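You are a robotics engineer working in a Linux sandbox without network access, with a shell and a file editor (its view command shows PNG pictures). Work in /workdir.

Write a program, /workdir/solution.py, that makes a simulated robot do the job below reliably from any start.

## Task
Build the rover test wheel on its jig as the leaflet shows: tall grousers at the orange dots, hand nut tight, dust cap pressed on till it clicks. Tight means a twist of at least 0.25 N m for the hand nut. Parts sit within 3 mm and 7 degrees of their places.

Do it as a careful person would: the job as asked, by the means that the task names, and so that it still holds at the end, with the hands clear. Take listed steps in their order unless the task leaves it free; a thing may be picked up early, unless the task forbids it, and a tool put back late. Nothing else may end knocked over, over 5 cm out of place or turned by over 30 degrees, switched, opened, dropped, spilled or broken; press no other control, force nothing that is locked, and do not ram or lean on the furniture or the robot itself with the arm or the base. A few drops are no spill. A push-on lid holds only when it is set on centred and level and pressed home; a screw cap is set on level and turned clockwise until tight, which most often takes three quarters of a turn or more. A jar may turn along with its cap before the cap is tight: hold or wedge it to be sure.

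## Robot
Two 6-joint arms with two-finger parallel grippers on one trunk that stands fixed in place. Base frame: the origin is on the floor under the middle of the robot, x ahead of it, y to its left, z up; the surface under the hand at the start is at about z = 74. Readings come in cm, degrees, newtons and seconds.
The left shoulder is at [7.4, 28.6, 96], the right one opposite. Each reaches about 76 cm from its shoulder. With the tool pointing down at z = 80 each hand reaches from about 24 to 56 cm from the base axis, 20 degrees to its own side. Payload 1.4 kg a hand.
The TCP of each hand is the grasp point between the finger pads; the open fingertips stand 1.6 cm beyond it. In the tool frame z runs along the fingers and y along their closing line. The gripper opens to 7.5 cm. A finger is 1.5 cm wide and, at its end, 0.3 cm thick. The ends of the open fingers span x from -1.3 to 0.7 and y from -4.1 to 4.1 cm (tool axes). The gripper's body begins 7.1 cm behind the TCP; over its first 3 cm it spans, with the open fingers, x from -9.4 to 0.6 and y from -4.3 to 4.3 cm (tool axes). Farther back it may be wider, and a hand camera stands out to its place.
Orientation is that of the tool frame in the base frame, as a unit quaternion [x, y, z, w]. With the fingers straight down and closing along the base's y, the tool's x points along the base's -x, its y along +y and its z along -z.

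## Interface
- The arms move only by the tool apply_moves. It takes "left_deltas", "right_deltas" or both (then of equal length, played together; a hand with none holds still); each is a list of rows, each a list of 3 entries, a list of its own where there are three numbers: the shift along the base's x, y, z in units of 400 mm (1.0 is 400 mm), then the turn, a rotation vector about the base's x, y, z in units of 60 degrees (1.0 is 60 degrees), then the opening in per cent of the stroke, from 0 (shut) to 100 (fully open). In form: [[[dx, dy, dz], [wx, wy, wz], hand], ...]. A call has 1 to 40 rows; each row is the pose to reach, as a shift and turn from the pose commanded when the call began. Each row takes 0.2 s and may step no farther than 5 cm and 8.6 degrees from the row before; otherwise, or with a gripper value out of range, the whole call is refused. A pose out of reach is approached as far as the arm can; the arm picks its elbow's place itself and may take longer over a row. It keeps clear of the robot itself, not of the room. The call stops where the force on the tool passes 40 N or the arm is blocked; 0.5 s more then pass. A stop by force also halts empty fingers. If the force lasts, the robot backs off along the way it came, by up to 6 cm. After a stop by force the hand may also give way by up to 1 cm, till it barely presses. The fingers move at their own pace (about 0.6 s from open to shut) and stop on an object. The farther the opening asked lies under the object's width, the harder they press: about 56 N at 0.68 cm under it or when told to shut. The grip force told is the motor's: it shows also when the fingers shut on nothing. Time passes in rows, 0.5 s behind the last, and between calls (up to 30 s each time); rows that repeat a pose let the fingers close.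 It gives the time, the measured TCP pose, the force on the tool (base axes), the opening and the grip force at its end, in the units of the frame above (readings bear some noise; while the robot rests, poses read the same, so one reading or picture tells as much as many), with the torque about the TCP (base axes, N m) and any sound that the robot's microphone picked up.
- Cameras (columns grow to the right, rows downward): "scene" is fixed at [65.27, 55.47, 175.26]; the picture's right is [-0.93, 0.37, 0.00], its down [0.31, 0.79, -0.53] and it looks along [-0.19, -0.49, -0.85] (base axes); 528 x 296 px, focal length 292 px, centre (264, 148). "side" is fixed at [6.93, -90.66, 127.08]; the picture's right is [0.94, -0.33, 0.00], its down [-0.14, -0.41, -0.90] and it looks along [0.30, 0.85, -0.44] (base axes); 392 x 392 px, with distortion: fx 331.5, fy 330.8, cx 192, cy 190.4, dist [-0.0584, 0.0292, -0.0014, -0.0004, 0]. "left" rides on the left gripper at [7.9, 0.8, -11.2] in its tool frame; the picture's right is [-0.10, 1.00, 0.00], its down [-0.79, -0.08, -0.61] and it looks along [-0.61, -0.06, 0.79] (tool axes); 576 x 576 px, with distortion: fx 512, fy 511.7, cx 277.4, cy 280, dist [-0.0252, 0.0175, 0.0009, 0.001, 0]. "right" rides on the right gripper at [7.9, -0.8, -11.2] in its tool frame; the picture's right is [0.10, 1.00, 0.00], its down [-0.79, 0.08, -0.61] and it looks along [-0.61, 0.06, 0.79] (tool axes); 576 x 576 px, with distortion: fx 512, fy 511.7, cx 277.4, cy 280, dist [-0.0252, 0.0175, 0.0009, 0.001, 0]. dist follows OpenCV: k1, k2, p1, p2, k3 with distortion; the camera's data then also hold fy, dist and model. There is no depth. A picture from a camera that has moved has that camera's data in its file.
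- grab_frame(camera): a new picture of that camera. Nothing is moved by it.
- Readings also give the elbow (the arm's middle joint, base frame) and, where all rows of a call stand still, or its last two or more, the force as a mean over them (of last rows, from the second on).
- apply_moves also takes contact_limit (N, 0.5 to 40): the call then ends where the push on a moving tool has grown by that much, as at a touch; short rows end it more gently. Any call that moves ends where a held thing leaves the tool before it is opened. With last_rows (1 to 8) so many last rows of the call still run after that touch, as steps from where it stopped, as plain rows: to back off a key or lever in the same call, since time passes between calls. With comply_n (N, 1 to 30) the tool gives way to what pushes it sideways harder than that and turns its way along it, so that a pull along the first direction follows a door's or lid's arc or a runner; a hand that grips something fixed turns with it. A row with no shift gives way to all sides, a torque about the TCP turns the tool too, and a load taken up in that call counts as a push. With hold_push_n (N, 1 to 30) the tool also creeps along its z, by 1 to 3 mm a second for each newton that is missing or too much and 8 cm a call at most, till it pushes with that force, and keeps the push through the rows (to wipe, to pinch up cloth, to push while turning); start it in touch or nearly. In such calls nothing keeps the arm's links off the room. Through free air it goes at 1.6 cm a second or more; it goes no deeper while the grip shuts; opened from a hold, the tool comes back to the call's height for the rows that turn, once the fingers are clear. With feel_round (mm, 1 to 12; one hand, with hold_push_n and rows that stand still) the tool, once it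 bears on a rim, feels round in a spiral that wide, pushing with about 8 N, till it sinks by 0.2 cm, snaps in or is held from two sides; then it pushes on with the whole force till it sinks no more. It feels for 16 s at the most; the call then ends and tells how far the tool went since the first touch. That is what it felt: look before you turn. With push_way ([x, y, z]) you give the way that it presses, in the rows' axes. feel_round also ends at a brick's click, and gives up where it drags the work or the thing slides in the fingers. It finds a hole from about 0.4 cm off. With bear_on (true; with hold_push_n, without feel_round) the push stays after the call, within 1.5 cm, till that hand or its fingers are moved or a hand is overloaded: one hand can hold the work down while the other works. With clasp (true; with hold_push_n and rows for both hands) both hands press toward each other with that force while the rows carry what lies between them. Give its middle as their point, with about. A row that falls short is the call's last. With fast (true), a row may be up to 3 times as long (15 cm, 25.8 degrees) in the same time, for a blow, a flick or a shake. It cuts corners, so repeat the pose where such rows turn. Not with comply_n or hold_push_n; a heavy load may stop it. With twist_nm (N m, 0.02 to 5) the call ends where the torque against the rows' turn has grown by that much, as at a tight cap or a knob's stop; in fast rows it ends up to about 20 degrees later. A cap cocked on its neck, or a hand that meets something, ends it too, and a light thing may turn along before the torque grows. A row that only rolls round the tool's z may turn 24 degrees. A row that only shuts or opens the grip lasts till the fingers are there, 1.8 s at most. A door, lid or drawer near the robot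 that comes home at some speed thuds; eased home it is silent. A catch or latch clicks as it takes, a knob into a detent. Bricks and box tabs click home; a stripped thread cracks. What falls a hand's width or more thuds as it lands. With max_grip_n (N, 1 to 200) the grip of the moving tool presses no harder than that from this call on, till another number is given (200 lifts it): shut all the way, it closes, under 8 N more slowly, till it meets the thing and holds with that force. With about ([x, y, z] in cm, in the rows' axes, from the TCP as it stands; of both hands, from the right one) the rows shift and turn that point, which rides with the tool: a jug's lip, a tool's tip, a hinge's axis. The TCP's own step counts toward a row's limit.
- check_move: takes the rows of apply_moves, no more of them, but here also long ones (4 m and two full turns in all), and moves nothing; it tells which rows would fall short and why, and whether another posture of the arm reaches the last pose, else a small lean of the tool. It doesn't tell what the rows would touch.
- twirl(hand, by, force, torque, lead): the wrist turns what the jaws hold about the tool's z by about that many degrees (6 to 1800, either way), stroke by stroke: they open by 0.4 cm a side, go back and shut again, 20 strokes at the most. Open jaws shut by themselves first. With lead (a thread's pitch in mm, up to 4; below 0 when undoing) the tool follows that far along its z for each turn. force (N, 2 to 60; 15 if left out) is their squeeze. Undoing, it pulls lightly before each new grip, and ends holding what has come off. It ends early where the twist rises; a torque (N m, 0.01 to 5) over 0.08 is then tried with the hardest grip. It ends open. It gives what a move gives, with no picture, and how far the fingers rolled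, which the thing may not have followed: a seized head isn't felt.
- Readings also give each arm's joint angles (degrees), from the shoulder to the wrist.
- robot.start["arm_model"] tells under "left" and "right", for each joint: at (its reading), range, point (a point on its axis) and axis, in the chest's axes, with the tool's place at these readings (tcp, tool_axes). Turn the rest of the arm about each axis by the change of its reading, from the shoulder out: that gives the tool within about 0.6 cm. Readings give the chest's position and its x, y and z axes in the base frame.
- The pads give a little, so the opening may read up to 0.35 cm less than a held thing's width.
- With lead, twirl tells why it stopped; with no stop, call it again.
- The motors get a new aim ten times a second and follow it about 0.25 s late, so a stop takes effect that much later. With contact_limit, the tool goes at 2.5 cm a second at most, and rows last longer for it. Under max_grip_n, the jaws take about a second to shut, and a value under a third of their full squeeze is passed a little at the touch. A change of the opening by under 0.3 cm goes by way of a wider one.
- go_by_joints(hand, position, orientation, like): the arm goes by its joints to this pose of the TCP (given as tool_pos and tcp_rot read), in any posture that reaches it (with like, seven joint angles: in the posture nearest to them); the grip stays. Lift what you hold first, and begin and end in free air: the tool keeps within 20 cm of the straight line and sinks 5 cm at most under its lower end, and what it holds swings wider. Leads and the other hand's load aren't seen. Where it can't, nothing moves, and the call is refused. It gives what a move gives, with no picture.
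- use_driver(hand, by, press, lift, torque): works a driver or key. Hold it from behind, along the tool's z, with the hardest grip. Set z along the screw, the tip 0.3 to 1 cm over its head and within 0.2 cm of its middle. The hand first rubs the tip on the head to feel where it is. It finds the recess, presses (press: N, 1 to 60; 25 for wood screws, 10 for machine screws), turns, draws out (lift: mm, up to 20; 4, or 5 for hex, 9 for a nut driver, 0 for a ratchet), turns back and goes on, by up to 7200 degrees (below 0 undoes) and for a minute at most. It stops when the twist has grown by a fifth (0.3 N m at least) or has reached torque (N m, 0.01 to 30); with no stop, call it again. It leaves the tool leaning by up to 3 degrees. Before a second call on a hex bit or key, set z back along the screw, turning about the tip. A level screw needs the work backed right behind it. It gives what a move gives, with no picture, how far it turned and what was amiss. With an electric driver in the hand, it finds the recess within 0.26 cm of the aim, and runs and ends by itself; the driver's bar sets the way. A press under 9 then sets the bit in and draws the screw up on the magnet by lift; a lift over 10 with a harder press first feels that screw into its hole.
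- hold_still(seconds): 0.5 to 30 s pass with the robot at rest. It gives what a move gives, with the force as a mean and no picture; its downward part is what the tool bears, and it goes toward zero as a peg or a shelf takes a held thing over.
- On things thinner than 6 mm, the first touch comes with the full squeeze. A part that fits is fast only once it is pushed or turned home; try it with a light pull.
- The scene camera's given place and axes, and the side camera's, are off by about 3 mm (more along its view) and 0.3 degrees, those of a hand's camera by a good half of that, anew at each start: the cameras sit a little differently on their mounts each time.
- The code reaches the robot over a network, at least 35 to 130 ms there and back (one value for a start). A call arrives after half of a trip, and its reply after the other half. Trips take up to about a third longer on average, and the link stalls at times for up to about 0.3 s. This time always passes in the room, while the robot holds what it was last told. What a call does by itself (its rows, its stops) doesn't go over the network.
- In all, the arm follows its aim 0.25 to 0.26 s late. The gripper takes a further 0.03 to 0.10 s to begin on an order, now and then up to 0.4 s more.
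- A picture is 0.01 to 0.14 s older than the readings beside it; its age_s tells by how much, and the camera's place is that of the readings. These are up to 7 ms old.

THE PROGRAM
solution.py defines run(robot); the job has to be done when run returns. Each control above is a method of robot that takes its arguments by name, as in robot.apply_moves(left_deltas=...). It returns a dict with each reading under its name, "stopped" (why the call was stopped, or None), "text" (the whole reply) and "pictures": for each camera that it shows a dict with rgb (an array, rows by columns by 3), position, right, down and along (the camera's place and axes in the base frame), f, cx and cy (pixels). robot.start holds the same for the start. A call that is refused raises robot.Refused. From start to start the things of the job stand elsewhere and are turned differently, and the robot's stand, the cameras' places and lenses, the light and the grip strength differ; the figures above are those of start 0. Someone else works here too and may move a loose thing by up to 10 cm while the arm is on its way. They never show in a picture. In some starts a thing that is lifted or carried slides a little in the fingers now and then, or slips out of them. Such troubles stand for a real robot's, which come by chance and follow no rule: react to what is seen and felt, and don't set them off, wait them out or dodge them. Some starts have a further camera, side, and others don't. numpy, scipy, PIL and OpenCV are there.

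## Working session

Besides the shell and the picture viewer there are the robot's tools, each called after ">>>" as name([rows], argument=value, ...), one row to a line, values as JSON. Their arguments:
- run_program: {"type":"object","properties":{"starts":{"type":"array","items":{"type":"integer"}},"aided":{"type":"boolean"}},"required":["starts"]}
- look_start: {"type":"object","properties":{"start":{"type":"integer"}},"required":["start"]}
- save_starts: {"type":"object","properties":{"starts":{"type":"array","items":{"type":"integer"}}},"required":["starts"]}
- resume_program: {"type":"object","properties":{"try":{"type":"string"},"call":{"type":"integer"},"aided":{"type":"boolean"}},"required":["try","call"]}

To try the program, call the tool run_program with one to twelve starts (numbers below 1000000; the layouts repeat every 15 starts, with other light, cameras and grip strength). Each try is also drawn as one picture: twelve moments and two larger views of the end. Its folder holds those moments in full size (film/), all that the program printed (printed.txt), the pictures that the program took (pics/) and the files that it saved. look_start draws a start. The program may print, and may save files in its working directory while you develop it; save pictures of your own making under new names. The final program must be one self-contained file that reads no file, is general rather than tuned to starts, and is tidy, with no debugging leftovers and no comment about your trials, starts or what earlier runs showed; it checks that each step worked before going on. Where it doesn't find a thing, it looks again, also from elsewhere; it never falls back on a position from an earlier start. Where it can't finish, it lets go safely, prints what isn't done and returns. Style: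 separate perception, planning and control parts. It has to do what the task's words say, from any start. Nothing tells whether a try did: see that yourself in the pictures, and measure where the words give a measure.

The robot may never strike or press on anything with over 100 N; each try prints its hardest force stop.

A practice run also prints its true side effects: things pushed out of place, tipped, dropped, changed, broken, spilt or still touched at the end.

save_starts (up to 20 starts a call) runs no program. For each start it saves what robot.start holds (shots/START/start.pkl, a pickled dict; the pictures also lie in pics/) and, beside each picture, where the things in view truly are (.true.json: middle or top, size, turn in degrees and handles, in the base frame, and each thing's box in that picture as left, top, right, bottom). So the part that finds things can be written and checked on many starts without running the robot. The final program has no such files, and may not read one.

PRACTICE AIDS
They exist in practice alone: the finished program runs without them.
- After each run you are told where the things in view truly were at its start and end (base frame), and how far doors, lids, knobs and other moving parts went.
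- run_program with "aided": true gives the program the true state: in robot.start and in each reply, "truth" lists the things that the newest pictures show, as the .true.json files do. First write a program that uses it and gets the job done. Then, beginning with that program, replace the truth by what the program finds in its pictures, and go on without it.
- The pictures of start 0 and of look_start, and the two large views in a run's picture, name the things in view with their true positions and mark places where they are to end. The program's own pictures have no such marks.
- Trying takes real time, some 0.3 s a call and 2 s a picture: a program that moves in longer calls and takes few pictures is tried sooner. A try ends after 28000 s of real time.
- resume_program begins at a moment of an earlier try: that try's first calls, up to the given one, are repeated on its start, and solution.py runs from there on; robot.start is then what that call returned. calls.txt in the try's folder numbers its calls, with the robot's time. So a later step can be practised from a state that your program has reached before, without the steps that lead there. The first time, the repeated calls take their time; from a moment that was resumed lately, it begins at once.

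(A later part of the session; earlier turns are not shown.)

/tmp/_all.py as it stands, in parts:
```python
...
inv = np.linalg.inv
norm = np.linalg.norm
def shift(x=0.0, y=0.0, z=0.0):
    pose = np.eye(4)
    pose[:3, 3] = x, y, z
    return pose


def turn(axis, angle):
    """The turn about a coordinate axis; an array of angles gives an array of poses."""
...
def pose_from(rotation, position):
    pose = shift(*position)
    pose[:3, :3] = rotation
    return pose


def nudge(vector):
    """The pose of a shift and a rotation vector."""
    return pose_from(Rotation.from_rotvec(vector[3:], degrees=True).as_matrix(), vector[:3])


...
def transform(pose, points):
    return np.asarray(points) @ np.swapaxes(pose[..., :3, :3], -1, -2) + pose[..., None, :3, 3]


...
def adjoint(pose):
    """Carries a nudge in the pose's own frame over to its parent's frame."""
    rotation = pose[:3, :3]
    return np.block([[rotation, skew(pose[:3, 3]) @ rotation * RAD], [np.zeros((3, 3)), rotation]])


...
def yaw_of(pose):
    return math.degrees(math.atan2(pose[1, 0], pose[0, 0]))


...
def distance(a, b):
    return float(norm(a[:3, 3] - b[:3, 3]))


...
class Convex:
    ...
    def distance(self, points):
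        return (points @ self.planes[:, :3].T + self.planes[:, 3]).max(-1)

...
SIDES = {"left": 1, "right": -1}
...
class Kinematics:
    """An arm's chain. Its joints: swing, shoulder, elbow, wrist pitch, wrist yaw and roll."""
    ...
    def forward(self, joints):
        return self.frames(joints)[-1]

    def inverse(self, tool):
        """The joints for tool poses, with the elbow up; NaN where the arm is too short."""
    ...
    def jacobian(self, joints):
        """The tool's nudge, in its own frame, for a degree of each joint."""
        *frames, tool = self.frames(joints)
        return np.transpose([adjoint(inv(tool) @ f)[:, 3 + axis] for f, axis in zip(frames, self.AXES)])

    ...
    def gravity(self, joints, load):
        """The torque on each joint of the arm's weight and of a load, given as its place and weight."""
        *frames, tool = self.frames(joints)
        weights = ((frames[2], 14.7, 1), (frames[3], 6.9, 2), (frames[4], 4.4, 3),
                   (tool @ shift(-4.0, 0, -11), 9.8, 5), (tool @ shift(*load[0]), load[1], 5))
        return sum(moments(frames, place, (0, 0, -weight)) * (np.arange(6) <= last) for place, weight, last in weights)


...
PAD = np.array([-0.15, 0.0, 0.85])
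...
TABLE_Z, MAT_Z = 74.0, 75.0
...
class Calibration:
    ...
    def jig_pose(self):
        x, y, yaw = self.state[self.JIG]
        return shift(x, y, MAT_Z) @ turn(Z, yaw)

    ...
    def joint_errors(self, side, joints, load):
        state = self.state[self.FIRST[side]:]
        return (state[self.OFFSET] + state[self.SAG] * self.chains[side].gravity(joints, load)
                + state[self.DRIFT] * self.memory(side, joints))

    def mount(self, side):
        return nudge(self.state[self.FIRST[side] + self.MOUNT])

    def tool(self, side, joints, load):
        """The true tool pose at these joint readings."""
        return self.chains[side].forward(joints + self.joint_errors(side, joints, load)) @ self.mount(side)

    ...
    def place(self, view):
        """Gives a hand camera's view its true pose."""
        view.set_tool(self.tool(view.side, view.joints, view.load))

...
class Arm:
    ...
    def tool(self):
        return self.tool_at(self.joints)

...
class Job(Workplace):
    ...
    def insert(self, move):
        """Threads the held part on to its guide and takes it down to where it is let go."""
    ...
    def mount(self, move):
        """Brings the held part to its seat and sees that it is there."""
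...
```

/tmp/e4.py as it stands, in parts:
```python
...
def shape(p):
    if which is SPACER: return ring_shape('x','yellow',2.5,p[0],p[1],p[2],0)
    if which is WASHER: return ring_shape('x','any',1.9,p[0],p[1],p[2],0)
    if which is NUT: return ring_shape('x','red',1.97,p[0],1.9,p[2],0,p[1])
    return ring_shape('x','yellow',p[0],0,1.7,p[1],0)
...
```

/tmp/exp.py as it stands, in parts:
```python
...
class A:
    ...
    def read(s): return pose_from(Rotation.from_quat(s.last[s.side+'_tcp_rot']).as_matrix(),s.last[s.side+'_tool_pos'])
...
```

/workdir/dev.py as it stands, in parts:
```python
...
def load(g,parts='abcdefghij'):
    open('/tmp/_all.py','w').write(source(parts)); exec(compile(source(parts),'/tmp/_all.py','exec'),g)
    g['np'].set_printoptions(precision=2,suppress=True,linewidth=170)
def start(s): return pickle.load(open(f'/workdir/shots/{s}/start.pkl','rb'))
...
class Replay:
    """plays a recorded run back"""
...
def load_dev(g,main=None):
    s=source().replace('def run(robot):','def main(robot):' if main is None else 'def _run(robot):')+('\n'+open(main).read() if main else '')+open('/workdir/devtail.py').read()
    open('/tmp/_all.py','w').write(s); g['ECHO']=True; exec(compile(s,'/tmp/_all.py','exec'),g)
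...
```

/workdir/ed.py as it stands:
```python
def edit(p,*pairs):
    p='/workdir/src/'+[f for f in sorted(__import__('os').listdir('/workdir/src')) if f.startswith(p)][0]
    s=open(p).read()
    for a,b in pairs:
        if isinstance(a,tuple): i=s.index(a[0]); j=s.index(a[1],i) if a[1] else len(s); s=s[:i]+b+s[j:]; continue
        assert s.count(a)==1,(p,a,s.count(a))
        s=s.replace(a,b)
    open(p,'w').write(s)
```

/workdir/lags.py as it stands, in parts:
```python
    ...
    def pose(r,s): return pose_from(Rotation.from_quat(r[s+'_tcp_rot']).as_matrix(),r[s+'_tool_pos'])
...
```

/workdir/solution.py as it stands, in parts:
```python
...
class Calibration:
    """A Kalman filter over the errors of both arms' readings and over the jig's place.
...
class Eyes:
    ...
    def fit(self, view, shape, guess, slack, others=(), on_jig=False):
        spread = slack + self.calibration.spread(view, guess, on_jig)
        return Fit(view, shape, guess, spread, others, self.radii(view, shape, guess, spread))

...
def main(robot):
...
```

```bash
cd /workdir && cat > t4.py <<'EOF'
import dev,sys,pickle,warnings,glob
warnings.simplefilter('ignore')
dev.load_dev(globals())
rows=[]
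for f in sorted(glob.glob('runs/01[458]*/log.pkl')+glob.glob('runs/02*/log.pkl')):
    st,L=pickle.load(open(f,'rb')); R=dict(st); last={}
    ch={s:Kinematics(s,st) for s in SIDES}
    for k,(n,kw,r) in enumerate(L):
        R.update(r)
        if n!='grab_frame' or kw['camera'] not in SIDES: continue
        s=kw['camera']
        P=pose_from(Rotation.from_quat(R[s+'_tcp_rot']).as_matrix(),R[s+'_tool_pos']); q=ch[s].inverse(P)
        T=[t for t in r.get('truth') or [] if norm(np.array(t['centre'])-P[:3,3])<8 and t['centre'][2]>83.5 and 'grouser' in t['name']]
        if R[s+'_grip_force']>20 and T:
            c=np.array(T[0]['centre'])
            if s in last and k-last[s][0]<=4 and distance(P,last[s][1])<3:
                k0,P0,q0,c0=last[s]
                pred=transform(P@inv(P0),[c0])[0]
                rows.append((min(q[2],q0[2]),f[5:16],k+1,s,q[2]-q0[2],c-pred,norm(c-pred)))
            last[s]=(k,P,q,c)
rows.sort(key=lambda r:r[0])
for r in rows[:14]: print('%.0f'%r[0],*r[1:4],'%.1f'%r[4],r[5])
print(len(rows)); 
for r in sorted(rows,key=lambda r:-r[6])[:8]: print('%.0f'%r[0],*r[1:4],'%.1f'%r[4],r[5])
EOF
python t4.py
```

```text
-65 018_start27 207 left 15.5 [ 0.33 -0.25  0.17]
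-59 014_start1/ 144 left -7.8 [-0.01  0.13 -0.06]
-58 020_start19 171 right 1.3 [ 0.05 -0.04  0.05]
-58 015_start1/ 239 right 3.3 [ 0.13 -0.14  0.  ]
-57 020_start19 191 left -2.5 [ 0.01  0.04 -0.02]
-55 018_start7/ 180 right 7.3 [0.08 0.05 0.09]
-54 020_start26 269 left -13.1 [-0.97  0.2  -0.14]
-54 015_start1/ 142 left 1.9 [ 0.03 -0.04 -0.03]
-53 020_start29 115 right 9.4 [ 0.17  0.07 -0.02]
-53 018_start27 180 left 2.4 [0.09 0.11 0.12]
-53 014_start1/ 160 left 4.3 [-0.07  0.01 -0.14]
-53 014_start2/ 201 right 8.3 [ 0.04 -0.13 -0.01]
-52 018_start27 189 left 0.6 [-0.09 -0.19  0.09]
-50 020_start17 158 right -2.1 [-0.01 -0.07  0.01]
203
-54 020_start26 269 left -13.1 [-0.97  0.2  -0.14]
-65 018_start27 207 left 15.5 [ 0.33 -0.25  0.17]
-4 020_start26 399 left -6.5 [-0.22 -0.13  0.14]
-39 014_start1/ 85 left -0.7 [-0.02 -0.23  0.16]
-6 015_start8/ 80 right 0.5 [-0.14  0.18 -0.1 ]
-52 018_start27 189 left 0.6 [-0.09 -0.19  0.09]
-44 015_start3/ 177 right 2.8 [0.08 0.03 0.2 ]
-45 020_start30 165 right 3.5 [-0.03 -0.06 -0.2 ]
```

```bash
cd /workdir && cat > rec.py <<'EOF'
import dev,sys,warnings,pickle,copy
warnings.simplefilter('ignore')
# rec.py RUN : replays the run and saves the calibration's inputs
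RUN=sys.argv[1]
ECHO=True; exec(compile(open(f'runs/{RUN}/solution.py').read(),'sol','exec')); note=lambda *a:None
rep=dev.Replay(RUN); OUT=[]
ci=Calibration.__init__
def ini(s,r,j): OUT.append(('init',j.copy())); ci(s,r,j)
Calibration.__init__=ini
le=Calibration.learn
def learn(s,view,fit,expected,slack,on_jig):
    OUT.append(('learn',rep.k,view.side,view.joints,view.load,view.camera,inv(view.pose)@fit.pose,fit.information,inv(s.jig_pose)@expected,slack,on_jig,fit.shape.name,s.state[50]))
    le(s,view,fit,expected,slack,on_jig)
Calibration.learn=learn
mo=Calibration.move_on
def move_on(s,side,j): OUT.append(('move',side,j)); mo(s,side,j)
Calibration.move_on=move_on
try: main(rep)
except (dev.Done,Trouble): pass
st={k:v for k,v in rep.start.items() if k!='pictures'}
pickle.dump((st,OUT),open(f'runs/{RUN}/cal.pkl','wb')); print(RUN,len(OUT))
EOF
time (ls runs | grep '^020\|^018' | xargs -P2 -n1 python rec.py 2>&1 | grep -v "wheel is\|Not done")
```

```text
Still running in the background as job /tmp/bash_jobs.1000/da2c41fa0037 (pid 7797).
```

```bash
cd /workdir && cat /tmp/bash_jobs.1000/da2c41fa0037/stdout; cat > t5.py <<'EOF'
import dev,sys,pickle,warnings,glob
warnings.simplefilter('ignore')
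dev.load_dev(globals()); note=lambda *a:None
HUB={'018_start18':(45.5,-6.8),'018_start24':(50.5,8.2),'018_start25':(50.5,-6.8),'018_start27':(50.5,3.2),'018_start5':(50.5,-1.8),'018_start7':(50.5,8.2),'020_start17':(55.5,-6.8),'020_start19':(45.5,-1.8),'020_start21':(45.5,3.2),'020_start26':(55.5,3.2),'020_start28':(50.5,-1.8),'020_start29':(45.5,13.2),'020_start30':(45.5,-1.8)}
D={r:pickle.load(open(f'runs/{r}/cal.pkl','rb')) for r in HUB}
class V:
    def set_tool(s,t): s.tool=t; s.pose=t@s.camera
class F: pass
def play(run,C,prep=None):
    st,E=D[run]; cal=C(st,E[0][1]); out=[]
    if prep: prep(cal,run)
    first=True
    for e in E[1:]:
        if e[0]=='move': cal.move_on(e[1],e[2]); continue
        _,k,side,j,load,cam,rel,info,seat,slack,on_jig,name,yaw=e
        v=V(); v.side,v.joints,v.load,v.camera=side,j,load,cam; cal.place(v)
        f=F(); f.pose=v.pose@rel; f.information=info
        if first and not getattr(cal,'keep',0): cal.state[50]=yaw
        first=False
        exp=cal.jig_pose@seat
        if not on_jig: exp=shift(*f.pose[:2,3],MAT_Z)@turn(Z,yaw_of(f.pose))
        t0=v.tool.copy(); j0=cal.jig_pose
        cal.learn(v,f,exp,slack,on_jig)
        if on_jig and k>22:
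            p=PAD+(0,0,0 if name=='wheel drum' else 6)
            out.append(norm(transform(inv(j0)@t0,[p])-transform(inv(cal.jig_pose)@v.tool,[p])))
    return np.array(out),cal
def test(name,C,prep=None,verbose=False):
    A=[];J=[]
    for r in D:
        o,c=play(r,C,prep); A.append(o); J.append([*(c.state[48:50]-HUB[r]),c.state[50]])
        if verbose: print('  ',r,'%.2f %.2f'%(np.sqrt((o**2).mean()),o.max()),np.array(J[-1]),c.state[:6].round(1),c.state[24:30].round(1),c.state[12:18].round(1))
    a=np.concatenate(A); print(f'{name:30s} rms {np.sqrt((a**2).mean()):.3f} p95 {np.percentile(a,95):.3f} p99 {np.percentile(a,99):.3f} jig rms',np.sqrt((np.array(J)**2).mean(0)))
if __name__=='__main__':
    print([ (D[r][1][0][1][:2,3]-HUB[r]).round(1).tolist() for r in D])
    test('base',Calibration,verbose=True)
    def yaw0(c,r): c.state[50]=0; c.keep=1; c.covariance[50,50]=.4**2
    test('yaw',Calibration,yaw0,True)
    def true(c,r): yaw0(c,r); c.state[48:50]=HUB[r]; c.covariance[48,48]=c.covariance[49,49]=.01
    test('true',Calibration,true,True)
EOF
time python t5.py
```

```text
018_start24 210
018_start18 208
018_start25 254
018_start27 198
018_start5 190
018_start7 254
020_start17 247
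020_start19 182
020_start21 182
020_start26 298
020_start28 221
020_start29 183
020_start30 178
[[0.0, -0.2], [0.5, 0.8], [-0.5, 0.3], [0.0, -0.2], [0.5, 0.8], [0.0, -0.7], [-1.0, 0.3], [-0.5, -0.2], [-0.5, -1.2], [-0.5, -1.2], [0.0, -0.2], [0.0, 0.3], [0.0, 0.3]]
   018_start18 0.16 0.44 [-0.92 -0.3  -0.2 ] [-0.2  0.1 -0.3  1.8 -0.4 -0.6] [-0.3 -0.8 -0.2  2.2 -0.6 -1. ] [-0.  -0.1 -0.  -0.1 -0.1 -0. ]
   018_start24 0.08 0.23 [ 1.08 -1.17 -1.3 ] [-1.3 -0.6 -0.6 -3.1 -0.4 -1.7] [-1.2 -0.1 -0.8  0.1 -1.5  0.5] [ 0.  -0.  -0.  -0.   0.1 -0.1]
   018_start25 0.13 0.37 [ 0.04 -0.42 -0.93] [-1.2 -0.2 -0.6 -1.1  0.9  2.7] [-1.3 -0.1 -0.5  1.1  0.7  2.9] [-0.  -0.  -0.1 -0.  -0.2  0.3]
   018_start27 0.16 0.47 [ 0.33 -2.17 -2.18] [-1.3 -0.3 -0.5 -2.8 -2.9 -2.4] [-3.4  0.  -0.2  2.6  2.  -5.3] [-0.   0.  -0.2 -0.1  0.  -0.2]
   018_start5 0.12 0.27 [0.68 0.58 0.8 ] [ 0.9 -0.4 -0.2 -0.1  0.4 -3.7] [ 0.4 -0.2 -0.5 -1.7 -0.2  1.3] [ 0.  -0.  -0.   0.2 -0.2 -0.4]
   018_start7 0.12 0.38 [0.93 1.25 1.75] [ 1.1 -0.7  0.6 -1.2  1.4 -1.7] [ 1.3 -0.4 -1.3 -4.1  0.3 -1.9] [-0.  -0.  -0.1  0.  -0.3 -0.1]
   020_start17 0.13 0.32 [-0.53 -0.39 -0.36] [-0.7 -0.3 -0.4  1.2  0.7 -0.8] [-0.9 -0.5  0.2  1.2  1.3 -2.8] [-0.  -0.   0.  -0.  -0.1 -0.1]
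   020_start19 0.13 0.39 [ 0.38 -0.22 -0.5 ] [-0.3 -0.2 -0.4 -1.2 -0.1  0.6] [-1.5 -0.6 -0.  -0.2  2.2 -0.1] [ 0.   0.  -0.1  0.1 -0.4  0. ]
   020_start21 0.12 0.32 [0.92 0.47 0.85] [ 0.8 -0.5 -0.4 -1.  -0.1 -1.1] [ 0.5 -0.5 -0.6 -2.9  0.4 -4.3] [-0.1 -0.  -0.1 -0.1 -0.3 -0.1]
   020_start26 0.26 1.08 [-1.51  2.73  2.69] [ 2.2  0.3 -0.6  6.7  2.2  1. ] [ 3.   0.2 -0.5 -0.2 -0.8 -0.4] [ 0.1 -0.1  0.2 -0.  -0.2  0.1]
   020_start28 0.15 0.40 [0.76 1.02 1.28] [ 1.  -0.7 -0.1 -0.3  0.6  1.3] [ 1.9 -0.3 -0.6 -2.7 -2.7  1.4] [ 0.1 -0.  -0.  -0.1 -0.1  0.2]
   020_start29 0.14 0.41 [-0.68 -0.69 -0.88] [-0.8 -0.5 -0.1  1.1 -0.2 -2. ] [-2.1  0.3 -0.8  4.5  0.9 -0.4] [ 0.  -0.  -0.  -0.  -0.2 -0.2]
   020_start30 0.15 0.35 [-0.02  0.81  1.01] [ 0.4 -0.9  0.3  1.   2.2 -1.3] [ 0.8 -0.2 -0.7 -0.3 -0.2  2.2] [-0.  -0.   0.   0.2 -0.4 -0.1]
base                           rms 0.152 p95 0.317 p99 0.437 jig rms [0.79 1.19 1.32]
   018_start18 0.16 0.44 [-0.92 -0.29 -0.18] [-0.2  0.  -0.3  1.8 -0.4 -0.6] [-0.3 -0.7 -0.2  2.2 -0.6 -1. ] [-0.  -0.1 -0.  -0.1 -0.1 -0. ]
   018_start24 0.09 0.27 [ 1.1  -1.11 -1.21] [-1.3 -0.7 -0.6 -3.1 -0.4 -1.7] [-1.2 -0.  -1.   0.1 -1.5  0.4] [ 0.  -0.  -0.  -0.   0.1 -0.1]
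   018_start25 0.13 0.38 [ 0.03 -0.4  -0.89] [-1.2 -0.2 -0.6 -1.1  0.9  2.7] [-1.2 -0.1 -0.6  1.1  0.7  2.9] [-0.  -0.  -0.1 -0.  -0.2  0.3]
   018_start27 0.15 0.48 [ 0.39 -2.06 -2.01] [-1.1 -0.4 -0.4 -2.8 -2.9 -2.4] [-3.3  0.1 -0.1  2.4  2.  -5.4] [-0.   0.  -0.2 -0.1  0.  -0.2]
   018_start5 0.12 0.28 [0.68 0.55 0.76] [ 0.9 -0.3 -0.2 -0.1  0.4 -3.7] [ 0.4 -0.2 -0.4 -1.7 -0.2  1.3] [-0.  -0.  -0.1  0.2 -0.2 -0.4]
   018_start7 0.12 0.38 [0.93 1.19 1.68] [ 1.  -0.7  0.6 -1.2  1.4 -1.7] [ 1.3 -0.4 -1.2 -4.   0.3 -1.9] [-0.  -0.  -0.1  0.1 -0.3 -0.1]
   020_start17 0.13 0.33 [-0.53 -0.38 -0.34] [-0.7 -0.3 -0.4  1.1  0.7 -0.8] [-0.9 -0.5  0.2  1.2  1.3 -2.8] [-0.  -0.   0.  -0.  -0.1 -0.1]
   020_start19 0.13 0.35 [ 0.39 -0.21 -0.47] [-0.3 -0.2 -0.4 -1.2 -0.1  0.6] [-1.5 -0.5 -0.1 -0.2  2.2 -0.1] [ 0.   0.  -0.1  0.1 -0.4  0. ]
   020_start21 0.12 0.31 [0.92 0.45 0.8 ] [ 0.8 -0.5 -0.4 -1.  -0.1 -1.1] [ 0.5 -0.6 -0.5 -2.9  0.4 -4.3] [-0.1 -0.  -0.1 -0.1 -0.3 -0.1]
   020_start26 0.27 1.08 [-1.52  2.64  2.57] [ 2.1  0.4 -0.7  6.7  2.2  1. ] [ 3.   0.2 -0.5 -0.2 -0.8 -0.3] [ 0.1 -0.1  0.3 -0.  -0.2  0.1]
   020_start28 0.15 0.40 [0.76 0.97 1.22] [ 0.9 -0.6 -0.2 -0.2  0.6  1.3] [ 1.9 -0.4 -0.6 -2.7 -2.7  1.5] [ 0.1 -0.  -0.  -0.1 -0.1  0.2]
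   020_start29 0.15 0.45 [-0.66 -0.64 -0.81] [-0.8 -0.5 -0.   1.1 -0.2 -2. ] [-2.   0.4 -0.9  4.5  0.9 -0.5] [ 0.  -0.  -0.  -0.  -0.2 -0.2]
   020_start30 0.15 0.41 [-0.    0.78  0.95] [ 0.4 -0.8  0.2  1.   2.2 -1.3] [ 0.7 -0.2 -0.7 -0.3 -0.2  2.2] [-0.  -0.   0.   0.2 -0.4 -0.1]
yaw                            rms 0.154 p95 0.309 p99 0.445 jig rms [0.79 1.14 1.25]
   018_start18 0.18 0.58 [-0.75 -0.21 -0.06] [ 0.   0.2 -0.4  1.8 -0.4 -0.6] [-0.3 -0.3 -0.6  2.2 -0.6 -1. ] [-0.1 -0.1 -0.  -0.1 -0.1 -0. ]
   018_start24 0.14 0.51 [ 0.99 -0.72 -0.85] [-0.9 -1.2 -0.1 -3.2 -0.4 -1.7] [-0.8  0.2 -1.3  0.2 -1.5  0.4] [ 0.1 -0.  -0.1 -0.   0.  -0.1]
   018_start25 0.13 0.40 [ 0.01 -0.25 -0.75] [-1.1 -0.4 -0.3 -1.1  0.9  2.6] [-1.1 -0.  -0.6  1.1  0.7  2.9] [ 0.  -0.  -0.1 -0.  -0.2  0.3]
   018_start27 0.22 0.60 [ 0.56 -1.36 -1.32] [-0.4 -1.4  0.4 -3.1 -2.9 -2.3] [-2.8  1.  -1.6  2.8  2.  -5.5] [ 0.   0.  -0.1 -0.2  0.1 -0.3]
   018_start5 0.11 0.28 [0.54 0.36 0.59] [ 0.6 -0.3 -0.2 -0.1  0.4 -3.7] [ 0.3 -0.5 -0.  -1.8 -0.2  1.4] [-0.  -0.  -0.1  0.2 -0.2 -0.4]
   018_start7 0.15 0.41 [0.76 0.76 1.25] [ 0.5 -0.7  0.6 -1.2  1.4 -1.8] [ 1.  -0.9 -0.8 -3.9  0.2 -1.7] [-0.  -0.  -0.1 -0.  -0.3 -0.1]
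   020_start17 0.15 0.43 [-0.47 -0.27 -0.24] [-0.5 -0.3 -0.3  1.1  0.7 -0.8] [-0.8 -0.3  0.   1.2  1.3 -2.8] [-0.  -0.  -0.  -0.  -0.1 -0.1]
   020_start19 0.12 0.26 [ 0.32 -0.15 -0.43] [-0.3 -0.4 -0.2 -1.2 -0.1  0.5] [-1.4 -0.6  0.  -0.2  2.2 -0. ] [ 0.   0.  -0.1  0.1 -0.4  0. ]
   020_start21 0.11 0.26 [0.7  0.28 0.66] [ 0.5 -0.6 -0.2 -1.  -0.1 -1.2] [ 0.5 -1.2 -0.  -3.   0.4 -4.2] [-0.  -0.  -0.1 -0.1 -0.4 -0.1]
   020_start26 0.54 2.49 [-1.35  1.64  1.77] [ 1.2  1.7 -1.4  6.8  2.   0.9] [ 2.1 -0.2  0.2 -0.3 -0.9 -0.4] [-0.  -0.1  0.4 -0.1 -0.1  0.1]
   020_start28 0.16 0.42 [0.64 0.64 0.88] [ 0.6 -0.4 -0.4 -0.2  0.6  1.3] [ 1.7 -0.8 -0.  -2.6 -2.7  1.6] [ 0.1 -0.  -0.  -0.1 -0.1  0.2]
   020_start29 0.18 0.73 [-0.51 -0.34 -0.46] [-0.3 -0.4 -0.1  1.1 -0.2 -1.9] [-1.9  0.9 -1.8  4.7  0.9 -0.7] [ 0.   0.  -0.   0.  -0.2 -0.2]
   020_start30 0.16 0.53 [0.02 0.5  0.67] [ 0.1 -0.3 -0.3  1.2  2.2 -1.3] [ 0.4 -0.5 -0.5 -0.3 -0.2  2.3] [-0.1 -0.   0.1  0.2 -0.4 -0.1]
true                           rms 0.232 p95 0.399 p99 0.878 jig rms [0.68 0.72 0.89]
real	0m19.935s
user	0m20.068s
sys	0m0.056s
```

```bash
cd /workdir && cat > t6.py <<'EOF'
exec(open('t5.py').read().split("if __name__")[0])
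# batch least squares with the true jig; which extra parameters explain the sightings?
from scipy.optimize import least_squares
def obs(run,side):
    st,E=D[run]; O=[e for e in E if e[0]=='learn' and e[2]==side and e[10]]
    return Kinematics(side,st),O
def fk(ch,q,G):
    pose=ch.base@nudge(G[0]); 
    for k,(link,axis) in enumerate(zip(ch.LINKS,ch.AXES)):
        pose=pose@link@nudge(G[k+1])@turn(axis,q[:,k])
    return pose@ch.TOOL
def offs(P): return np.c_[P[:,:3,3],Rotation.from_matrix(P[:,:3,:3]).as_rotvec(degrees=True)]
NAMES=['off']*6+['sag']*6+['mount']*6+['scale']*6+['base']*3+['tilt']*2+['len']*3+['back']*6+['quad']*6
def solve(run,side,sig):
    ch,O=obs(run,side); J=shift(*HUB[run],MAT_Z)
    q=np.array([o[3] for o in O]); g=np.array([ch.gravity(o[3],o[4]) for o in O]); cam=np.array([o[5]@o[6] for o in O]); exp=np.array([J@o[8] for o in O])
    W=[]
    for o,qq,e in zip(O,q,exp):
        jac=adjoint(inv(e)@ch.forward(qq))@ch.jacobian(qq)
        N=inv(o[7]+np.eye(6)*1e-4)+np.diag([0.02]*3+[0.04]*3)**2+o[9]+jac@np.diag(Calibration.DRIFT_SIGMA**2)@jac.T
        W.append(np.linalg.cholesky(inv(N)).T)
    W=np.array(W); S=np.array([sig.get(n,1e-6) if np.isscalar(sig.get(n,0)) else sig[n][i-NAMES.index(n)] for i,n in enumerate(NAMES)])
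    live=S>1e-5; mean=np.zeros(len(S)); mean[6:12]=0,.05,.05,.5,.5,.5
    def res(x):
        p=mean.copy(); p[live]+=x*S[live]
        G=np.zeros((7,6)); G[0,:3]=p[24:27]; G[0,3:5]=p[27:29]; G[3,2]=p[29]; G[4,0]=p[30]; G[5,0]=p[31]
        T=fk(ch,q+p[:6]+p[6:12]*g+p[18:24]*q/100+p[32:38]*np.tanh(g/.05)+p[38:44]*(q/100)**2,G)@nudge(p[12:18])
        return np.r_[(W@offs(inv(exp)@T@cam)[...,None]).ravel(),x]
    r=least_squares(res,np.zeros(live.sum()),method='lm'); p=mean.copy(); p[live]+=r.x*S[live]
    ev=2*r.cost+np.linalg.slogdet(r.jac.T@r.jac)[1]
    return ev,2*r.cost,len(O)*6,p
B=dict(off=2.5,sag=[.01,.1,.1,.4,.4,.4],mount=[.15]*3+[.5]*3)
def tryit(name,**k):
    R=[solve(r,s,dict(B,**k)) for r in D for s in SIDES]
    print(f'{name:14s} ev {sum(r[0] for r in R):.0f} chi {sum(r[1] for r in R):.0f} n {sum(r[2] for r in R)}',flush=True); return R
if __name__=='__main__':
    tryit('base0')
    for n,v in (('scale',1.0),('base',1.0),('tilt',1.0),('len',.5),('back',.3),('quad',1.0),('mount',[1]*3+[.5]*3),('mount',[.15]*3+[2]*3)):
        R=tryit(n,**{n:v}); i=NAMES.index(n); print('     rms',np.sqrt(np.mean([r[3][i:i+NAMES.count(n)]**2 for r in R],0)),'mean',np.mean([r[3][i:i+NAMES.count(n)] for r in R],0))
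EOF
time python t6.py
```

```text
base0          ev 13833 chi 11989 n 6408
scale          ev 11052 chi 8849 n 6408
     rms [1.43 0.56 1.08 0.99 0.78 0.49] mean [ 0.01 -0.19 -0.44 -0.17 -0.22 -0.03]
base           ev 4710 chi 2496 n 6408
     rms [1.05 0.27 0.26] mean [-0.11  0.01 -0.07]
tilt           ev 12597 chi 10543 n 6408
     rms [0.31 0.91] mean [-0.02 -0.78]
len            ev 11045 chi 8916 n 6408
     rms [0.17 0.5  0.16] mean [-0.07 -0.07 -0.05]
back           ev 13679 chi 11728 n 6408
     rms [0.   0.03 0.03 0.14 0.28 0.18] mean [ 0.   -0.01 -0.    0.06  0.11  0.08]
quad           ev 12829 chi 10733 n 6408
     rms [1.87 1.31 1.12 0.55 0.58 0.36] mean [ 0.08 -0.55  0.51  0.15 -0.03  0.04]
mount          ev 13936 chi 11807 n 6408
     rms [0.28 0.1  0.31 0.24 0.32 0.09] mean [ 0.05  0.02 -0.03  0.01 -0.16 -0.03]
mount          ev 13972 chi 11962 n 6408
     rms [0.26 0.06 0.26 0.24 0.35 0.84] mean [ 0.05 -0.   -0.03  0.02 -0.18 -0.25]
real	0m23.478s
user	0m23.546s
sys	0m0.095s
```

```bash
cd /workdir && cat > t7.py <<'EOF'
exec(open('t6.py').read().split("if __name__")[0])
R=tryit('base',base=1.5)
for (r,s),x in zip([(r,s) for r in D for s in SIDES],R):
    st,E=D[r]; ch=Kinematics(s,st); P=pose_from(Rotation.from_quat(st[s+'_tcp_rot']).as_matrix(),st[s+'_tool_pos']); q=ch.inverse(P); p=x[3]
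    e=(ch.forward(q+p[:6]+p[6:12]*ch.gravity(q,(PAD,0)))-P)[:3,3]
    print(r,s[0],'off',p[:6].round(1),'base',p[24:27],'start err',e,'chi %.0f/%d'%(x[1],x[2]))
print('sag',np.mean([x[3][6:12] for x in R],0),np.std([x[3][6:12] for x in R],0),'mount',np.mean([x[3][12:18] for x in R],0),np.std([x[3][12:18] for x in R],0))
for n,v in (('scale',1.0),('tilt',.5),('len',.3),('back',.3),('quad',1.0)):
    R=tryit(n,**{n:v,'base':1.5}); i=NAMES.index(n); print('     rms',np.sqrt(np.mean([r[3][i:i+NAMES.count(n)]**2 for r in R],0)),'mean',np.mean([r[3][i:i+NAMES.count(n)] for r in R],0))
EOF
time python t7.py
```

```text
Traceback (most recent call last):
  File "/workdir/t7.py", line 1, in <module>
    exec(open('t6.py').read().split("if __name__")[0])
    ~~~~^^^^^^^^^^^^^^^^^^^^^^^^^^^^^^^^^^^^^^^^^^^^^^
  File "<string>", line 1
    exec(open('t5.py').read().split("
                                    ^
SyntaxError: unterminated string literal (detected at line 1)

real	0m0.045s
user	0m0.035s
sys	0m0.008s
```

```bash
cd /workdir && sed -i '1s/.*/exec(open("t6.py").read().rsplit("if __name__",1)[0])/' t7.py && time python t7.py
```

```text
base           ev 4755 chi 2478 n 6408
018_start18 l off [ 0.2 -0.1 -0.1  1.9 -0.3 -0.5] base [ 0.76 -0.06 -0.16] start err [-0.53  0.54  0.04] chi 62/204
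018_start18 r off [-0.5 -1.2 -0.3  2.8 -0.8 -1.3] base [ 1.01  0.47 -0.49] start err [-1.14 -0.73  0.5 ] chi 195/252
018_start24 l off [-0.  -0.8 -0.8 -3.  -0.4 -1.7] base [-1.59  0.11 -0.07] start err [ 1.22 -0.9   0.22] chi 44/306
018_start24 r off [ 0.1 -0.  -0.6  0.  -1.6  0.5] base [-0.21  0.19  0.05] start err [-0.07 -0.39  0.14] chi 35/156
018_start25 l off [-0.2  0.1 -0.5 -1.4  0.9  2.8] base [-0.57 -0.38  0.21] start err [ 0.52  0.63 -0.13] chi 82/186
018_start25 r off [-0.3 -0.2 -0.5  1.2  0.6  3.1] base [ 0.37 -0.27 -0.13] start err [-0.41  0.16  0.22] chi 102/402
018_start27 l off [ 0.8 -0.3 -0.7 -2.8 -2.9 -2.7] base [-1.35  0.58 -0.02] start err [ 0.75 -1.41  0.2 ] chi 180/306
018_start27 r off [-0.9  0.2 -0.2  2.8  2.  -5.3] base [1.05 0.12 0.1 ] start err [-0.95 -1.05  0.06] chi 54/144
018_start5 l off [-0.1 -0.7 -0.1 -0.1  0.5 -4. ] base [-0.11  0.11 -0.11] start err [ 0.06 -0.2   0.13] chi 61/198
018_start5 r off [-0.3 -0.1 -0.6 -1.5 -0.2  1.4] base [-1.05 -0.03 -0.15] start err [0.88 0.35 0.16] chi 63/252
018_start7 l off [-0.6 -0.7  0.8 -1.5  1.5 -1.7] base [-0.27 -0.04  0.16] start err [ 0.11  0.18 -0.12] chi 84/378
018_start7 r off [-0.7 -0.2 -1.  -4.2  0.3 -2.3] base [-2.17  0.42 -0.08] start err [1.79 0.99 0.17] chi 37/198
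020_start17 l off [-0.2 -0.1 -0.4  1.2  0.7 -0.7] base [ 0.27 -0.06 -0.05] start err [-0.39 -0.1   0.19] chi 49/198
020_start17 r off [-0.6 -0.5  0.2  1.4  1.3 -2.9] base [ 0.68  0.12 -0.14] start err [-0.68 -0.28  0.14] chi 115/378
020_start19 l off [ 0.1 -0.4 -0.5 -1.1 -0.1  0.5] base [-0.58 -0.11  0.04] start err [ 0.37 -0.25  0.03] chi 53/174
020_start19 r off [-0.9 -0.5  0.1 -0.3  2.1 -0. ] base [-0.1  -0.15  0.06] start err [-0.07  0.14  0.05] chi 97/240
020_start21 l off [ 0.1 -0.4 -0.3 -1.1  0.  -1. ] base [-0.51 -0.01  0.1 ] start err [ 0.38 -0.24 -0.03] chi 84/216
020_start21 r off [-0.4 -0.2 -0.  -3.5  0.3 -4.6] base [-1.46  0.18  0.38] start err [ 1.17  0.49 -0.29] chi 60/198
020_start26 l off [-0.2 -0.4 -0.8  7.8  2.   1.4] base [ 2.69 -0.71 -0.95] start err [-2.78 -1.19  1.01] chi 492/510
020_start26 r off [-0.   0.1  0.3 -0.6 -0.8 -0.8] base [-0.13  0.09  0.3 ] start err [-0.01 -0.34 -0.2 ] chi 46/174
020_start28 l off [-0.1 -0.9 -0.3 -0.   0.6  1.6] base [-0.05 -0.32 -0.24] start err [-0.12  0.23  0.25] chi 106/264
020_start28 r off [ 0.5 -0.1 -0.6 -2.9 -2.8  1.4] base [-1.43  0.21  0.1 ] start err [ 1.51  0.11 -0.09] chi 69/264
020_start29 l off [ 0.  -0.5 -0.1  1.2 -0.1 -2.1] base [ 0.42  0.07 -0.12] start err [-0.54 -0.09  0.21] chi 112/306
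020_start29 r off [-1.1  0.4 -0.9  5.   0.8 -0.4] base [ 1.44  0.05 -0.27] start err [-0.88 -1.54  0.28] chi 48/108
020_start30 l off [-0.4 -1.4  0.2  1.4  2.3 -1.2] base [ 0.57 -0.35 -0.32] start err [-0.28  0.82  0.15] chi 78/168
020_start30 r off [-0.3  0.1 -0.8 -0.2 -0.2  2.3] base [-0.45 -0.05 -0.13] start err [0.37 0.05 0.16] chi 70/228
sag [0.   0.03 0.04 0.49 0.59 0.5 ] [0.   0.02 0.03 0.13 0.21 0.01] mount [ 0.01  0.   -0.08 -0.01 -0.19 -0.03] [0.04 0.03 0.06 0.11 0.14 0.08]
scale          ev 4871 chi 2260 n 6408
     rms [0.15 0.37 0.53 0.32 0.42 0.11] mean [-0.05 -0.24 -0.42 -0.11 -0.2  -0.06]
tilt           ev 3834 chi 1420 n 6408
     rms [0.21 0.72] mean [-0.01 -0.66]
len            ev 4665 chi 2217 n 6408
     rms [0.16 0.1  0.08] mean [-0.12 -0.06 -0.05]
back           ev 4784 chi 2402 n 6408
     rms [0.   0.01 0.01 0.1  0.14 0.08] mean [ 0.   -0.   -0.    0.08  0.09  0.02]
quad           ev 4858 chi 2339 n 6408
     rms [0.24 0.62 0.62 0.25 0.35 0.2 ] mean [ 0.   -0.48  0.2   0.06 -0.01  0.02]
real	0m23.667s
user	0m23.703s
sys	0m0.085s
```

```bash
cd /workdir && cat > t7.py <<'EOF'
exec(open("t6.py").read().rsplit("if __name__",1)[0])
K=dict(base=[1.5,.6,.6],tilt=[.3,1.0])
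R=tryit('base+tilt',**K)
for (r,s),x in zip([(r,s) for r in D for s in SIDES],R):
    p=x[3]; print(r[4:],s[0],'off',p[:6].round(1),'base',p[24:27],'tilt',p[27:29],'chi %.0f/%d'%(x[1],x[2]))
P=np.array([x[3] for x in R])
for n in ('off','sag','mount','base','tilt'):
    i=NAMES.index(n); print(n,P[:,i:i+NAMES.count(n)].mean(0),P[:,i:i+NAMES.count(n)].std(0))
A=np.c_[P[:,:6],np.ones(len(P))]
for k in range(24,29):
    c=np.linalg.lstsq(A,P[:,k],rcond=None)[0]; print(k,c,(P[:,k]-A@c).std())
for n,v in (('scale',.5),('len',.2),('back',.3),('quad',.5)):
    R=tryit(n,**{n:v},**K); i=NAMES.index(n); print('     rms',np.sqrt(np.mean([r[3][i:i+NAMES.count(n)]**2 for r in R],0)),'mean',np.mean([r[3][i:i+NAMES.count(n)] for r in R],0))
EOF
time python t7.py
```

```text
base+tilt      ev 3722 chi 1390 n 6408
start18 l off [ 0.1  0.1  0.   1.8 -0.7 -0.6] base [ 0.8   0.05 -0.12] tilt [ 0.13 -0.62] chi 31/204
start18 r off [-0.4  0.   0.   2.4 -0.1 -1.2] base [ 0.96  0.27 -0.38] tilt [-0.33 -1.53] chi 60/252
start24 l off [-0.  -0.8 -0.8 -3.  -0.4 -1.7] base [-1.58  0.12 -0.08] tilt [0.1  0.02] chi 43/306
start24 r off [ 0.2  0.3 -0.5  0.1 -1.2  0.7] base [-0.12  0.08 -0.06] tilt [-0.01 -0.77] chi 18/156
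start25 l off [-0.4  0.3 -0.1 -1.3  0.6  2.6] base [-0.53 -0.23  0.01] tilt [ 0.09 -0.95] chi 33/186
start25 r off [-0.3  0.  -0.3  1.2  0.9  3.2] base [ 0.37 -0.35 -0.21] tilt [-0.13 -0.61] chi 47/402
start27 l off [ 0.7  0.2 -0.5 -2.9 -3.2 -2.8] base [-1.29  0.66 -0.04] tilt [ 0.1  -0.65] chi 152/306
start27 r off [-0.8  0.3 -0.2  2.9  2.4 -5.1] base [ 1.18 -0.01  0.04] tilt [-0.33 -0.66] chi 30/144
start5 l off [-0.1 -0.1 -0.  -0.1  0.  -4.2] base [-0.03  0.23 -0.18] tilt [ 0.08 -0.84] chi 37/198
start5 r off [-0.3  0.1 -0.5 -1.6  0.1  1.5] base [-0.98 -0.1  -0.17] tilt [-0.01 -0.75] chi 28/252
start7 l off [-0.6 -0.5  0.7 -1.5  1.4 -1.7] base [-0.26 -0.01  0.1 ] tilt [ 0.02 -0.64] chi 46/378
start7 r off [-0.7 -0.3 -1.  -4.2  0.3 -2.3] base [-2.17  0.42 -0.03] tilt [-0.14  0.06] chi 37/198
start17 l off [-0.3  0.2 -0.4  1.2  0.5 -0.9] base [ 0.35  0.08 -0.13] tilt [-0.09 -0.75] chi 25/198
start17 r off [-0.5 -0.3  0.3  1.2  1.7 -2.8] base [ 0.72 -0.01 -0.14] tilt [-0.27 -0.63] chi 38/378
start19 l off [ 0.1 -0.1 -0.2 -1.2 -0.4  0.4] base [-0.55 -0.02  0.01] tilt [ 0.15 -0.68] chi 22/174
start19 r off [-0.9 -0.1  0.4 -0.3  2.6  0. ] base [-0.04 -0.24 -0.03] tilt [-0.09 -1.09] chi 39/240
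start21 l off [ 0.1  0.2 -0.1 -1.3 -0.3 -1.2] base [-0.5   0.04 -0.01] tilt [ 0.12 -1.02] chi 32/216
start21 r off [-0.3  0.  -0.1 -3.4  0.7 -4.5] base [-1.35  0.1   0.24] tilt [-0.21 -0.7 ] chi 27/198
start26 l off [-0.3 -0.2 -1.   8.   1.5  1.2] base [ 2.76 -0.55 -1.05] tilt [ 0.44 -0.66] chi 376/510
start26 r off [ 0.1  0.2 -0.  -0.4 -0.7 -0.6] base [-0.07 -0.02  0.09] tilt [ 0.02 -0.75] chi 16/174
start28 l off [-0.2 -0.1  0.1 -0.5  0.3  1.4] base [-0.04 -0.17 -0.11] tilt [ 0.04 -0.89] chi 60/264
start28 r off [ 0.5  0.2 -0.4 -3.  -2.5  1.5] base [-1.36  0.14  0.02] tilt [-0.   -0.79] chi 35/264
start29 l off [-0.  -0.  -0.   1.2 -0.4 -2.2] base [ 0.48  0.16 -0.13] tilt [ 0.12 -0.8 ] chi 61/306
start29 r off [-1.   0.7 -0.8  4.9  1.3 -0.1] base [ 1.59 -0.06 -0.29] tilt [-0.02 -0.79] chi 29/108
start30 l off [-0.6 -0.6  0.3  1.4  1.8 -1.3] base [ 0.66 -0.17 -0.3 ] tilt [ 0.13 -0.95] chi 34/168
start30 r off [-0.3  0.1 -0.7 -0.3  0.1  2.4] base [-0.4  -0.09 -0.13] tilt [-0.18 -0.61] chi 37/228
off [-0.24  0.   -0.23  0.04  0.24 -0.7 ] [0.4  0.31 0.42 2.63 1.3  2.14]
sag [0.   0.04 0.05 0.43 0.74 0.5 ] [0.   0.01 0.02 0.11 0.13 0.01]
mount [ 0.03  0.   -0.03 -0.02 -0.05 -0.03] [0.03 0.02 0.06 0.1  0.12 0.08]
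base [-0.05  0.01 -0.12] [1.06 0.24 0.23]
tilt [-0.01 -0.73] [0.17 0.3 ]
24 [ 0.15  0.07  0.46  0.4   0.04 -0.01  0.06] 0.03853259354136771
25 [-0.64 -0.05  0.06 -0.01 -0.31 -0.06 -0.1 ] 0.053695112861390885
26 [ 0.1   0.34  0.15 -0.08  0.07 -0.02 -0.09] 0.0810301302133645
27 [ 0.35 -0.16 -0.08  0.02  0.05  0.01  0.05] 0.12902837058067154
28 [ 0.24 -0.32 -0.53 -0.05  0.11 -0.02 -0.84] 0.1805504363059578
scale          ev 3775 chi 1261 n 6408
     rms [0.14 0.1  0.28 0.16 0.3  0.11] mean [-0.08 -0.05 -0.12  0.04 -0.27 -0.08]
len            ev 3698 chi 1244 n 6408
     rms [0.11 0.07 0.06] mean [-0.06 -0.02 -0.03]
back           ev 3760 chi 1324 n 6408
     rms [0.   0.   0.01 0.09 0.14 0.05] mean [ 0.    0.   -0.    0.07  0.13  0.01]
quad           ev 3774 chi 1328 n 6408
     rms [0.16 0.14 0.37 0.14 0.09 0.11] mean [-0.   -0.06  0.17  0.02  0.04  0.02]
real	0m19.203s
user	0m18.873s
sys	0m0.192s
```

```bash
cd /workdir && cp -r src /tmp/src_020 && cat > /tmp/e2.py <<'EOF'
import sys; sys.path.insert(0,'/workdir')
from ed import edit
edit('a',("from scipy.optimize import","from scipy.linalg import block_diag\nfrom scipy.optimize import"))
edit('e',
(("    An arm's error is made of joint offsets","    @property\n    def jig_pose"),'''    An arm's error is made of joint offsets, the joints' sag under weight, the way the hand is
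    mounted, a drift that holds only near the posture in which it was seen, and the place of its foot.
    """

    OFFSET, SAG, MOUNT, DRIFT, FOOT = (np.arange(6) + 6 * k for k in range(5))
    FIRST = {"left": 0, "right": 30}
    JIG = np.arange(60, 63)
    DRIFT_SIGMA, DRIFT_RANGE = np.array([0.16, 0.1, 0.12, 0.2, 0.2, 0.2]), 25.0
    SIGMA = np.r_[0.8, 0.8, 0.8, 3.0, 2.2, 2.5, 0.01, 0.05, 0.05, 0.3, 0.3, 0.3, [0.1] * 3, [0.3] * 3,
                  DRIFT_SIGMA, [0.25] * 3, 0.3, 0.4, 0.05]

    def __init__(self, readings, jig_pose):
        self.chains = {side: Kinematics(side, readings) for side in SIDES}
        self.seen_at = {side: np.zeros(6) for side in SIDES}
        # With the hand pointing down before the shoulder, its position is read nearly right, whatever the offsets.
        chain, rest = self.chains["left"], np.array([0, 0, 0, 90.0, 0, 0])
        shifts = chain.forward(rest)[:3, :3] @ chain.jacobian(rest)[:3]
        causes = np.diag(self.SIGMA)
        causes[np.ix_(self.FOOT[:3], self.OFFSET)] = -shifts * self.SIGMA[self.OFFSET]
        self.arm_covariance = causes @ causes.T
        self.covariance = block_diag(self.arm_covariance, self.arm_covariance, np.diag([1.0, 1.0, 8.0]) ** 2)
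        arm = np.zeros(len(self.SIGMA))
        arm[self.SAG], arm[self.FOOT] = (0, 0.04, 0.05, 0.45, 0.6, 0.5), (0, 0, -0.1, 0, -0.75, 0)
        self.state = np.r_[arm, arm, jig_pose[:2, 3], yaw_of(jig_pose)]

'''),
(("    def tool(self, side, joints, load):","    def move_on("),'''    def foot(self, side):
        base = self.chains[side].base
        return base @ nudge(self.state[self.FIRST[side] + self.FOOT]) @ inv(base)

    def tool(self, side, joints, load):
        """The true tool pose at these joint readings."""
        true = joints + self.joint_errors(side, joints, load)
        return self.foot(side) @ self.chains[side].forward(true) @ self.mount(side)

    def joints(self, side, tool, load):
        """The joint readings at which the tool is truly at this pose."""
        true = self.chains[side].inverse(inv(self.foot(side)) @ tool @ inv(self.mount(side)))
        return true - self.joint_errors(side, true - self.joint_errors(side, true, load), load)

'''),
(("        jacobian = chain.jacobian(view.joints)\n","        if on_jig:"),'''        jacobian = chain.jacobian(view.joints + self.joint_errors(view.side, view.joints, view.load))
        tool = np.hstack([jacobian, jacobian * chain.gravity(view.joints, view.load), np.eye(6), jacobian,
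                          adjoint(inv(view.tool) @ chain.base)])
        rows = np.zeros((6, len(self.state)))
        rows[:, self.entries(view.side)] = -adjoint(inv(pose) @ view.tool) @ tool
'''),
('''            entries = self.FIRST[view.side] + np.arange(24)
            self.covariance[entries, entries] += 0.1 * self.SIGMA ** 2
''','''            entries = self.entries(view.side)
            self.covariance[entries, entries] += 0.1 * self.arm_covariance
'''),
('''    def memory(self, side, joints):''','''    def entries(self, side):
        return slice(self.FIRST[side], self.FIRST[side] + len(self.SIGMA))

    def memory(self, side, joints):'''),
)
EOF
python /tmp/e2.py && sed -i 's/cal.state\[50\]/cal.state[62]/; s/c.state\[48:50\]-HUB/c.state[60:62]-HUB/; s/c.state\[50\]\]/c.state[62]]/; s/c.state\[24:30\].round/c.state[30:36].round/; s/c.state\[12:18\].round/c.state[24:30].round/' t5.py && cat > t8.py <<'EOF'
exec(open("t5.py").read().rsplit("if __name__",1)[0])
test('new',Calibration,verbose=True)
def var(ds=None,rng=25.,**k):
    class C(Calibration):
        DRIFT_SIGMA=Calibration.DRIFT_SIGMA if ds is None else np.array(ds); DRIFT_RANGE=rng
        SIGMA=Calibration.SIGMA.copy(); SIGMA[18:24]=DRIFT_SIGMA
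    for n,v in k.items(): C.SIGMA[getattr(C,n)]=v
    return C
D0=Calibration.DRIFT_SIGMA
for f in (.7,.5,.3): test(f'drift {f}',var(D0*f))
for r in (12,50): test(f'range {r}',var(D0*.7,r))
EOF
time python t8.py
```

```text
   018_start18 0.08 0.22 [-0.05  0.09  0.05] [ 0.2  0.1 -0.   1.9 -0.7 -0.7] [-0.2  0.1  0.   2.3 -0.2 -1.1] [ 0.8  0.1 -0.1  0.2 -0.6 -0. ]
   018_start24 0.07 0.16 [ 0.09  0.11 -0.11] [-0.1 -0.5 -0.5 -3.2 -0.4 -1.8] [ 0.1  0.3 -0.4  0.  -1.2  0.7] [-1.5  0.3  0.  -0.  -0.1 -0. ]
   018_start25 0.07 0.20 [-0.02  0.06  0.2 ] [-0.1  0.3 -0.2 -1.4  0.6  2.8] [-0.1  0.  -0.3  1.2  0.9  3.2] [-0.7 -0.3  0.   0.1 -1.  -0. ]
   018_start27 0.12 0.46 [0.01 0.12 0.06] [ 0.8  0.1 -0.3 -2.9 -3.1 -2.8] [-0.7  0.2 -0.1  3.3  2.5 -5.1] [-1.3  0.7  0.   0.1 -0.7  0. ]
   018_start5 0.09 0.27 [0.04 0.2  0.25] [ 0.1  0.2 -0.1 -0.2  0.  -4.3] [-0.  -0.  -0.5 -1.7  0.1  1.6] [-0.2  0.3 -0.1  0.1 -0.9  0. ]
   018_start7 0.07 0.17 [-0.04  0.04  0.29] [-0.3 -0.4  0.7 -1.6  1.4 -1.8] [-0.4 -0.3 -0.8 -4.4  0.3 -2.3] [-0.4 -0.2  0.1 -0.  -0.7 -0. ]
   020_start17 0.07 0.24 [-0.04 -0.    0.05] [-0.2  0.1 -0.4  1.3  0.5 -0.9] [-0.5 -0.3  0.2  1.3  1.7 -2.9] [ 0.3  0.  -0.2 -0.1 -0.7 -0. ]
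   020_start19 0.09 0.18 [-0.06  0.    0.18] [ 0.2  0.1 -0.  -1.4 -0.4  0.4] [-0.7 -0.   0.2 -0.3  2.6  0.1] [-0.7 -0.1  0.1  0.  -0.8 -0. ]
   020_start21 0.07 0.18 [-0.11  0.07 -0.05] [ 0.   0.2 -0.  -1.4 -0.3 -1.2] [-0.4  0.1 -0.1 -3.4  0.7 -4.6] [-0.6  0.2  0.   0.1 -1.  -0. ]
   020_start26 0.19 1.04 [ 0.05  0.02 -0.29] [-0.8 -0.1 -1.   7.9  1.7  0.9] [-0.2  0.1  0.  -0.4 -0.7 -0.6] [ 2.9 -0.2 -1.   0.4 -0.6 -0. ]
   020_start28 0.08 0.27 [-0.09  0.12  0.02] [-0.1  0.   0.1 -0.6  0.3  1.4] [ 0.5  0.1 -0.4 -3.  -2.4  1.5] [-0.2 -0.  -0.   0.  -0.9  0. ]
   020_start29 0.09 0.25 [0.   0.16 0.23] [ 0.2  0.1 -0.   1.1 -0.3 -2.3] [-0.7  0.5 -0.8  5.   1.3 -0.1] [ 0.4  0.2 -0.1  0.1 -0.8  0. ]
   020_start30 0.09 0.28 [0.05 0.02 0.18] [-0.4 -0.3  0.2  1.3  1.8 -1.4] [-0.1  0.  -0.5 -0.3  0.1  2.5] [ 0.6 -0.2 -0.3 -0.  -1.1 -0. ]
new                            rms 0.101 p95 0.189 p99 0.349 jig rms [0.06 0.1  0.18]
drift 0.7                      rms 0.094 p95 0.166 p99 0.313 jig rms [0.06 0.1  0.18]
drift 0.5                      rms 0.085 p95 0.149 p99 0.265 jig rms [0.07 0.1  0.2 ]
drift 0.3                      rms 0.073 p95 0.123 p99 0.223 jig rms [0.08 0.1  0.25]
range 12                       rms 0.095 p95 0.175 p99 0.315 jig rms [0.06 0.1  0.19]
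range 50                       rms 0.093 p95 0.165 p99 0.314 jig rms [0.06 0.1  0.18]
real	0m59.688s
user	0m58.761s
sys	0m0.069s
```

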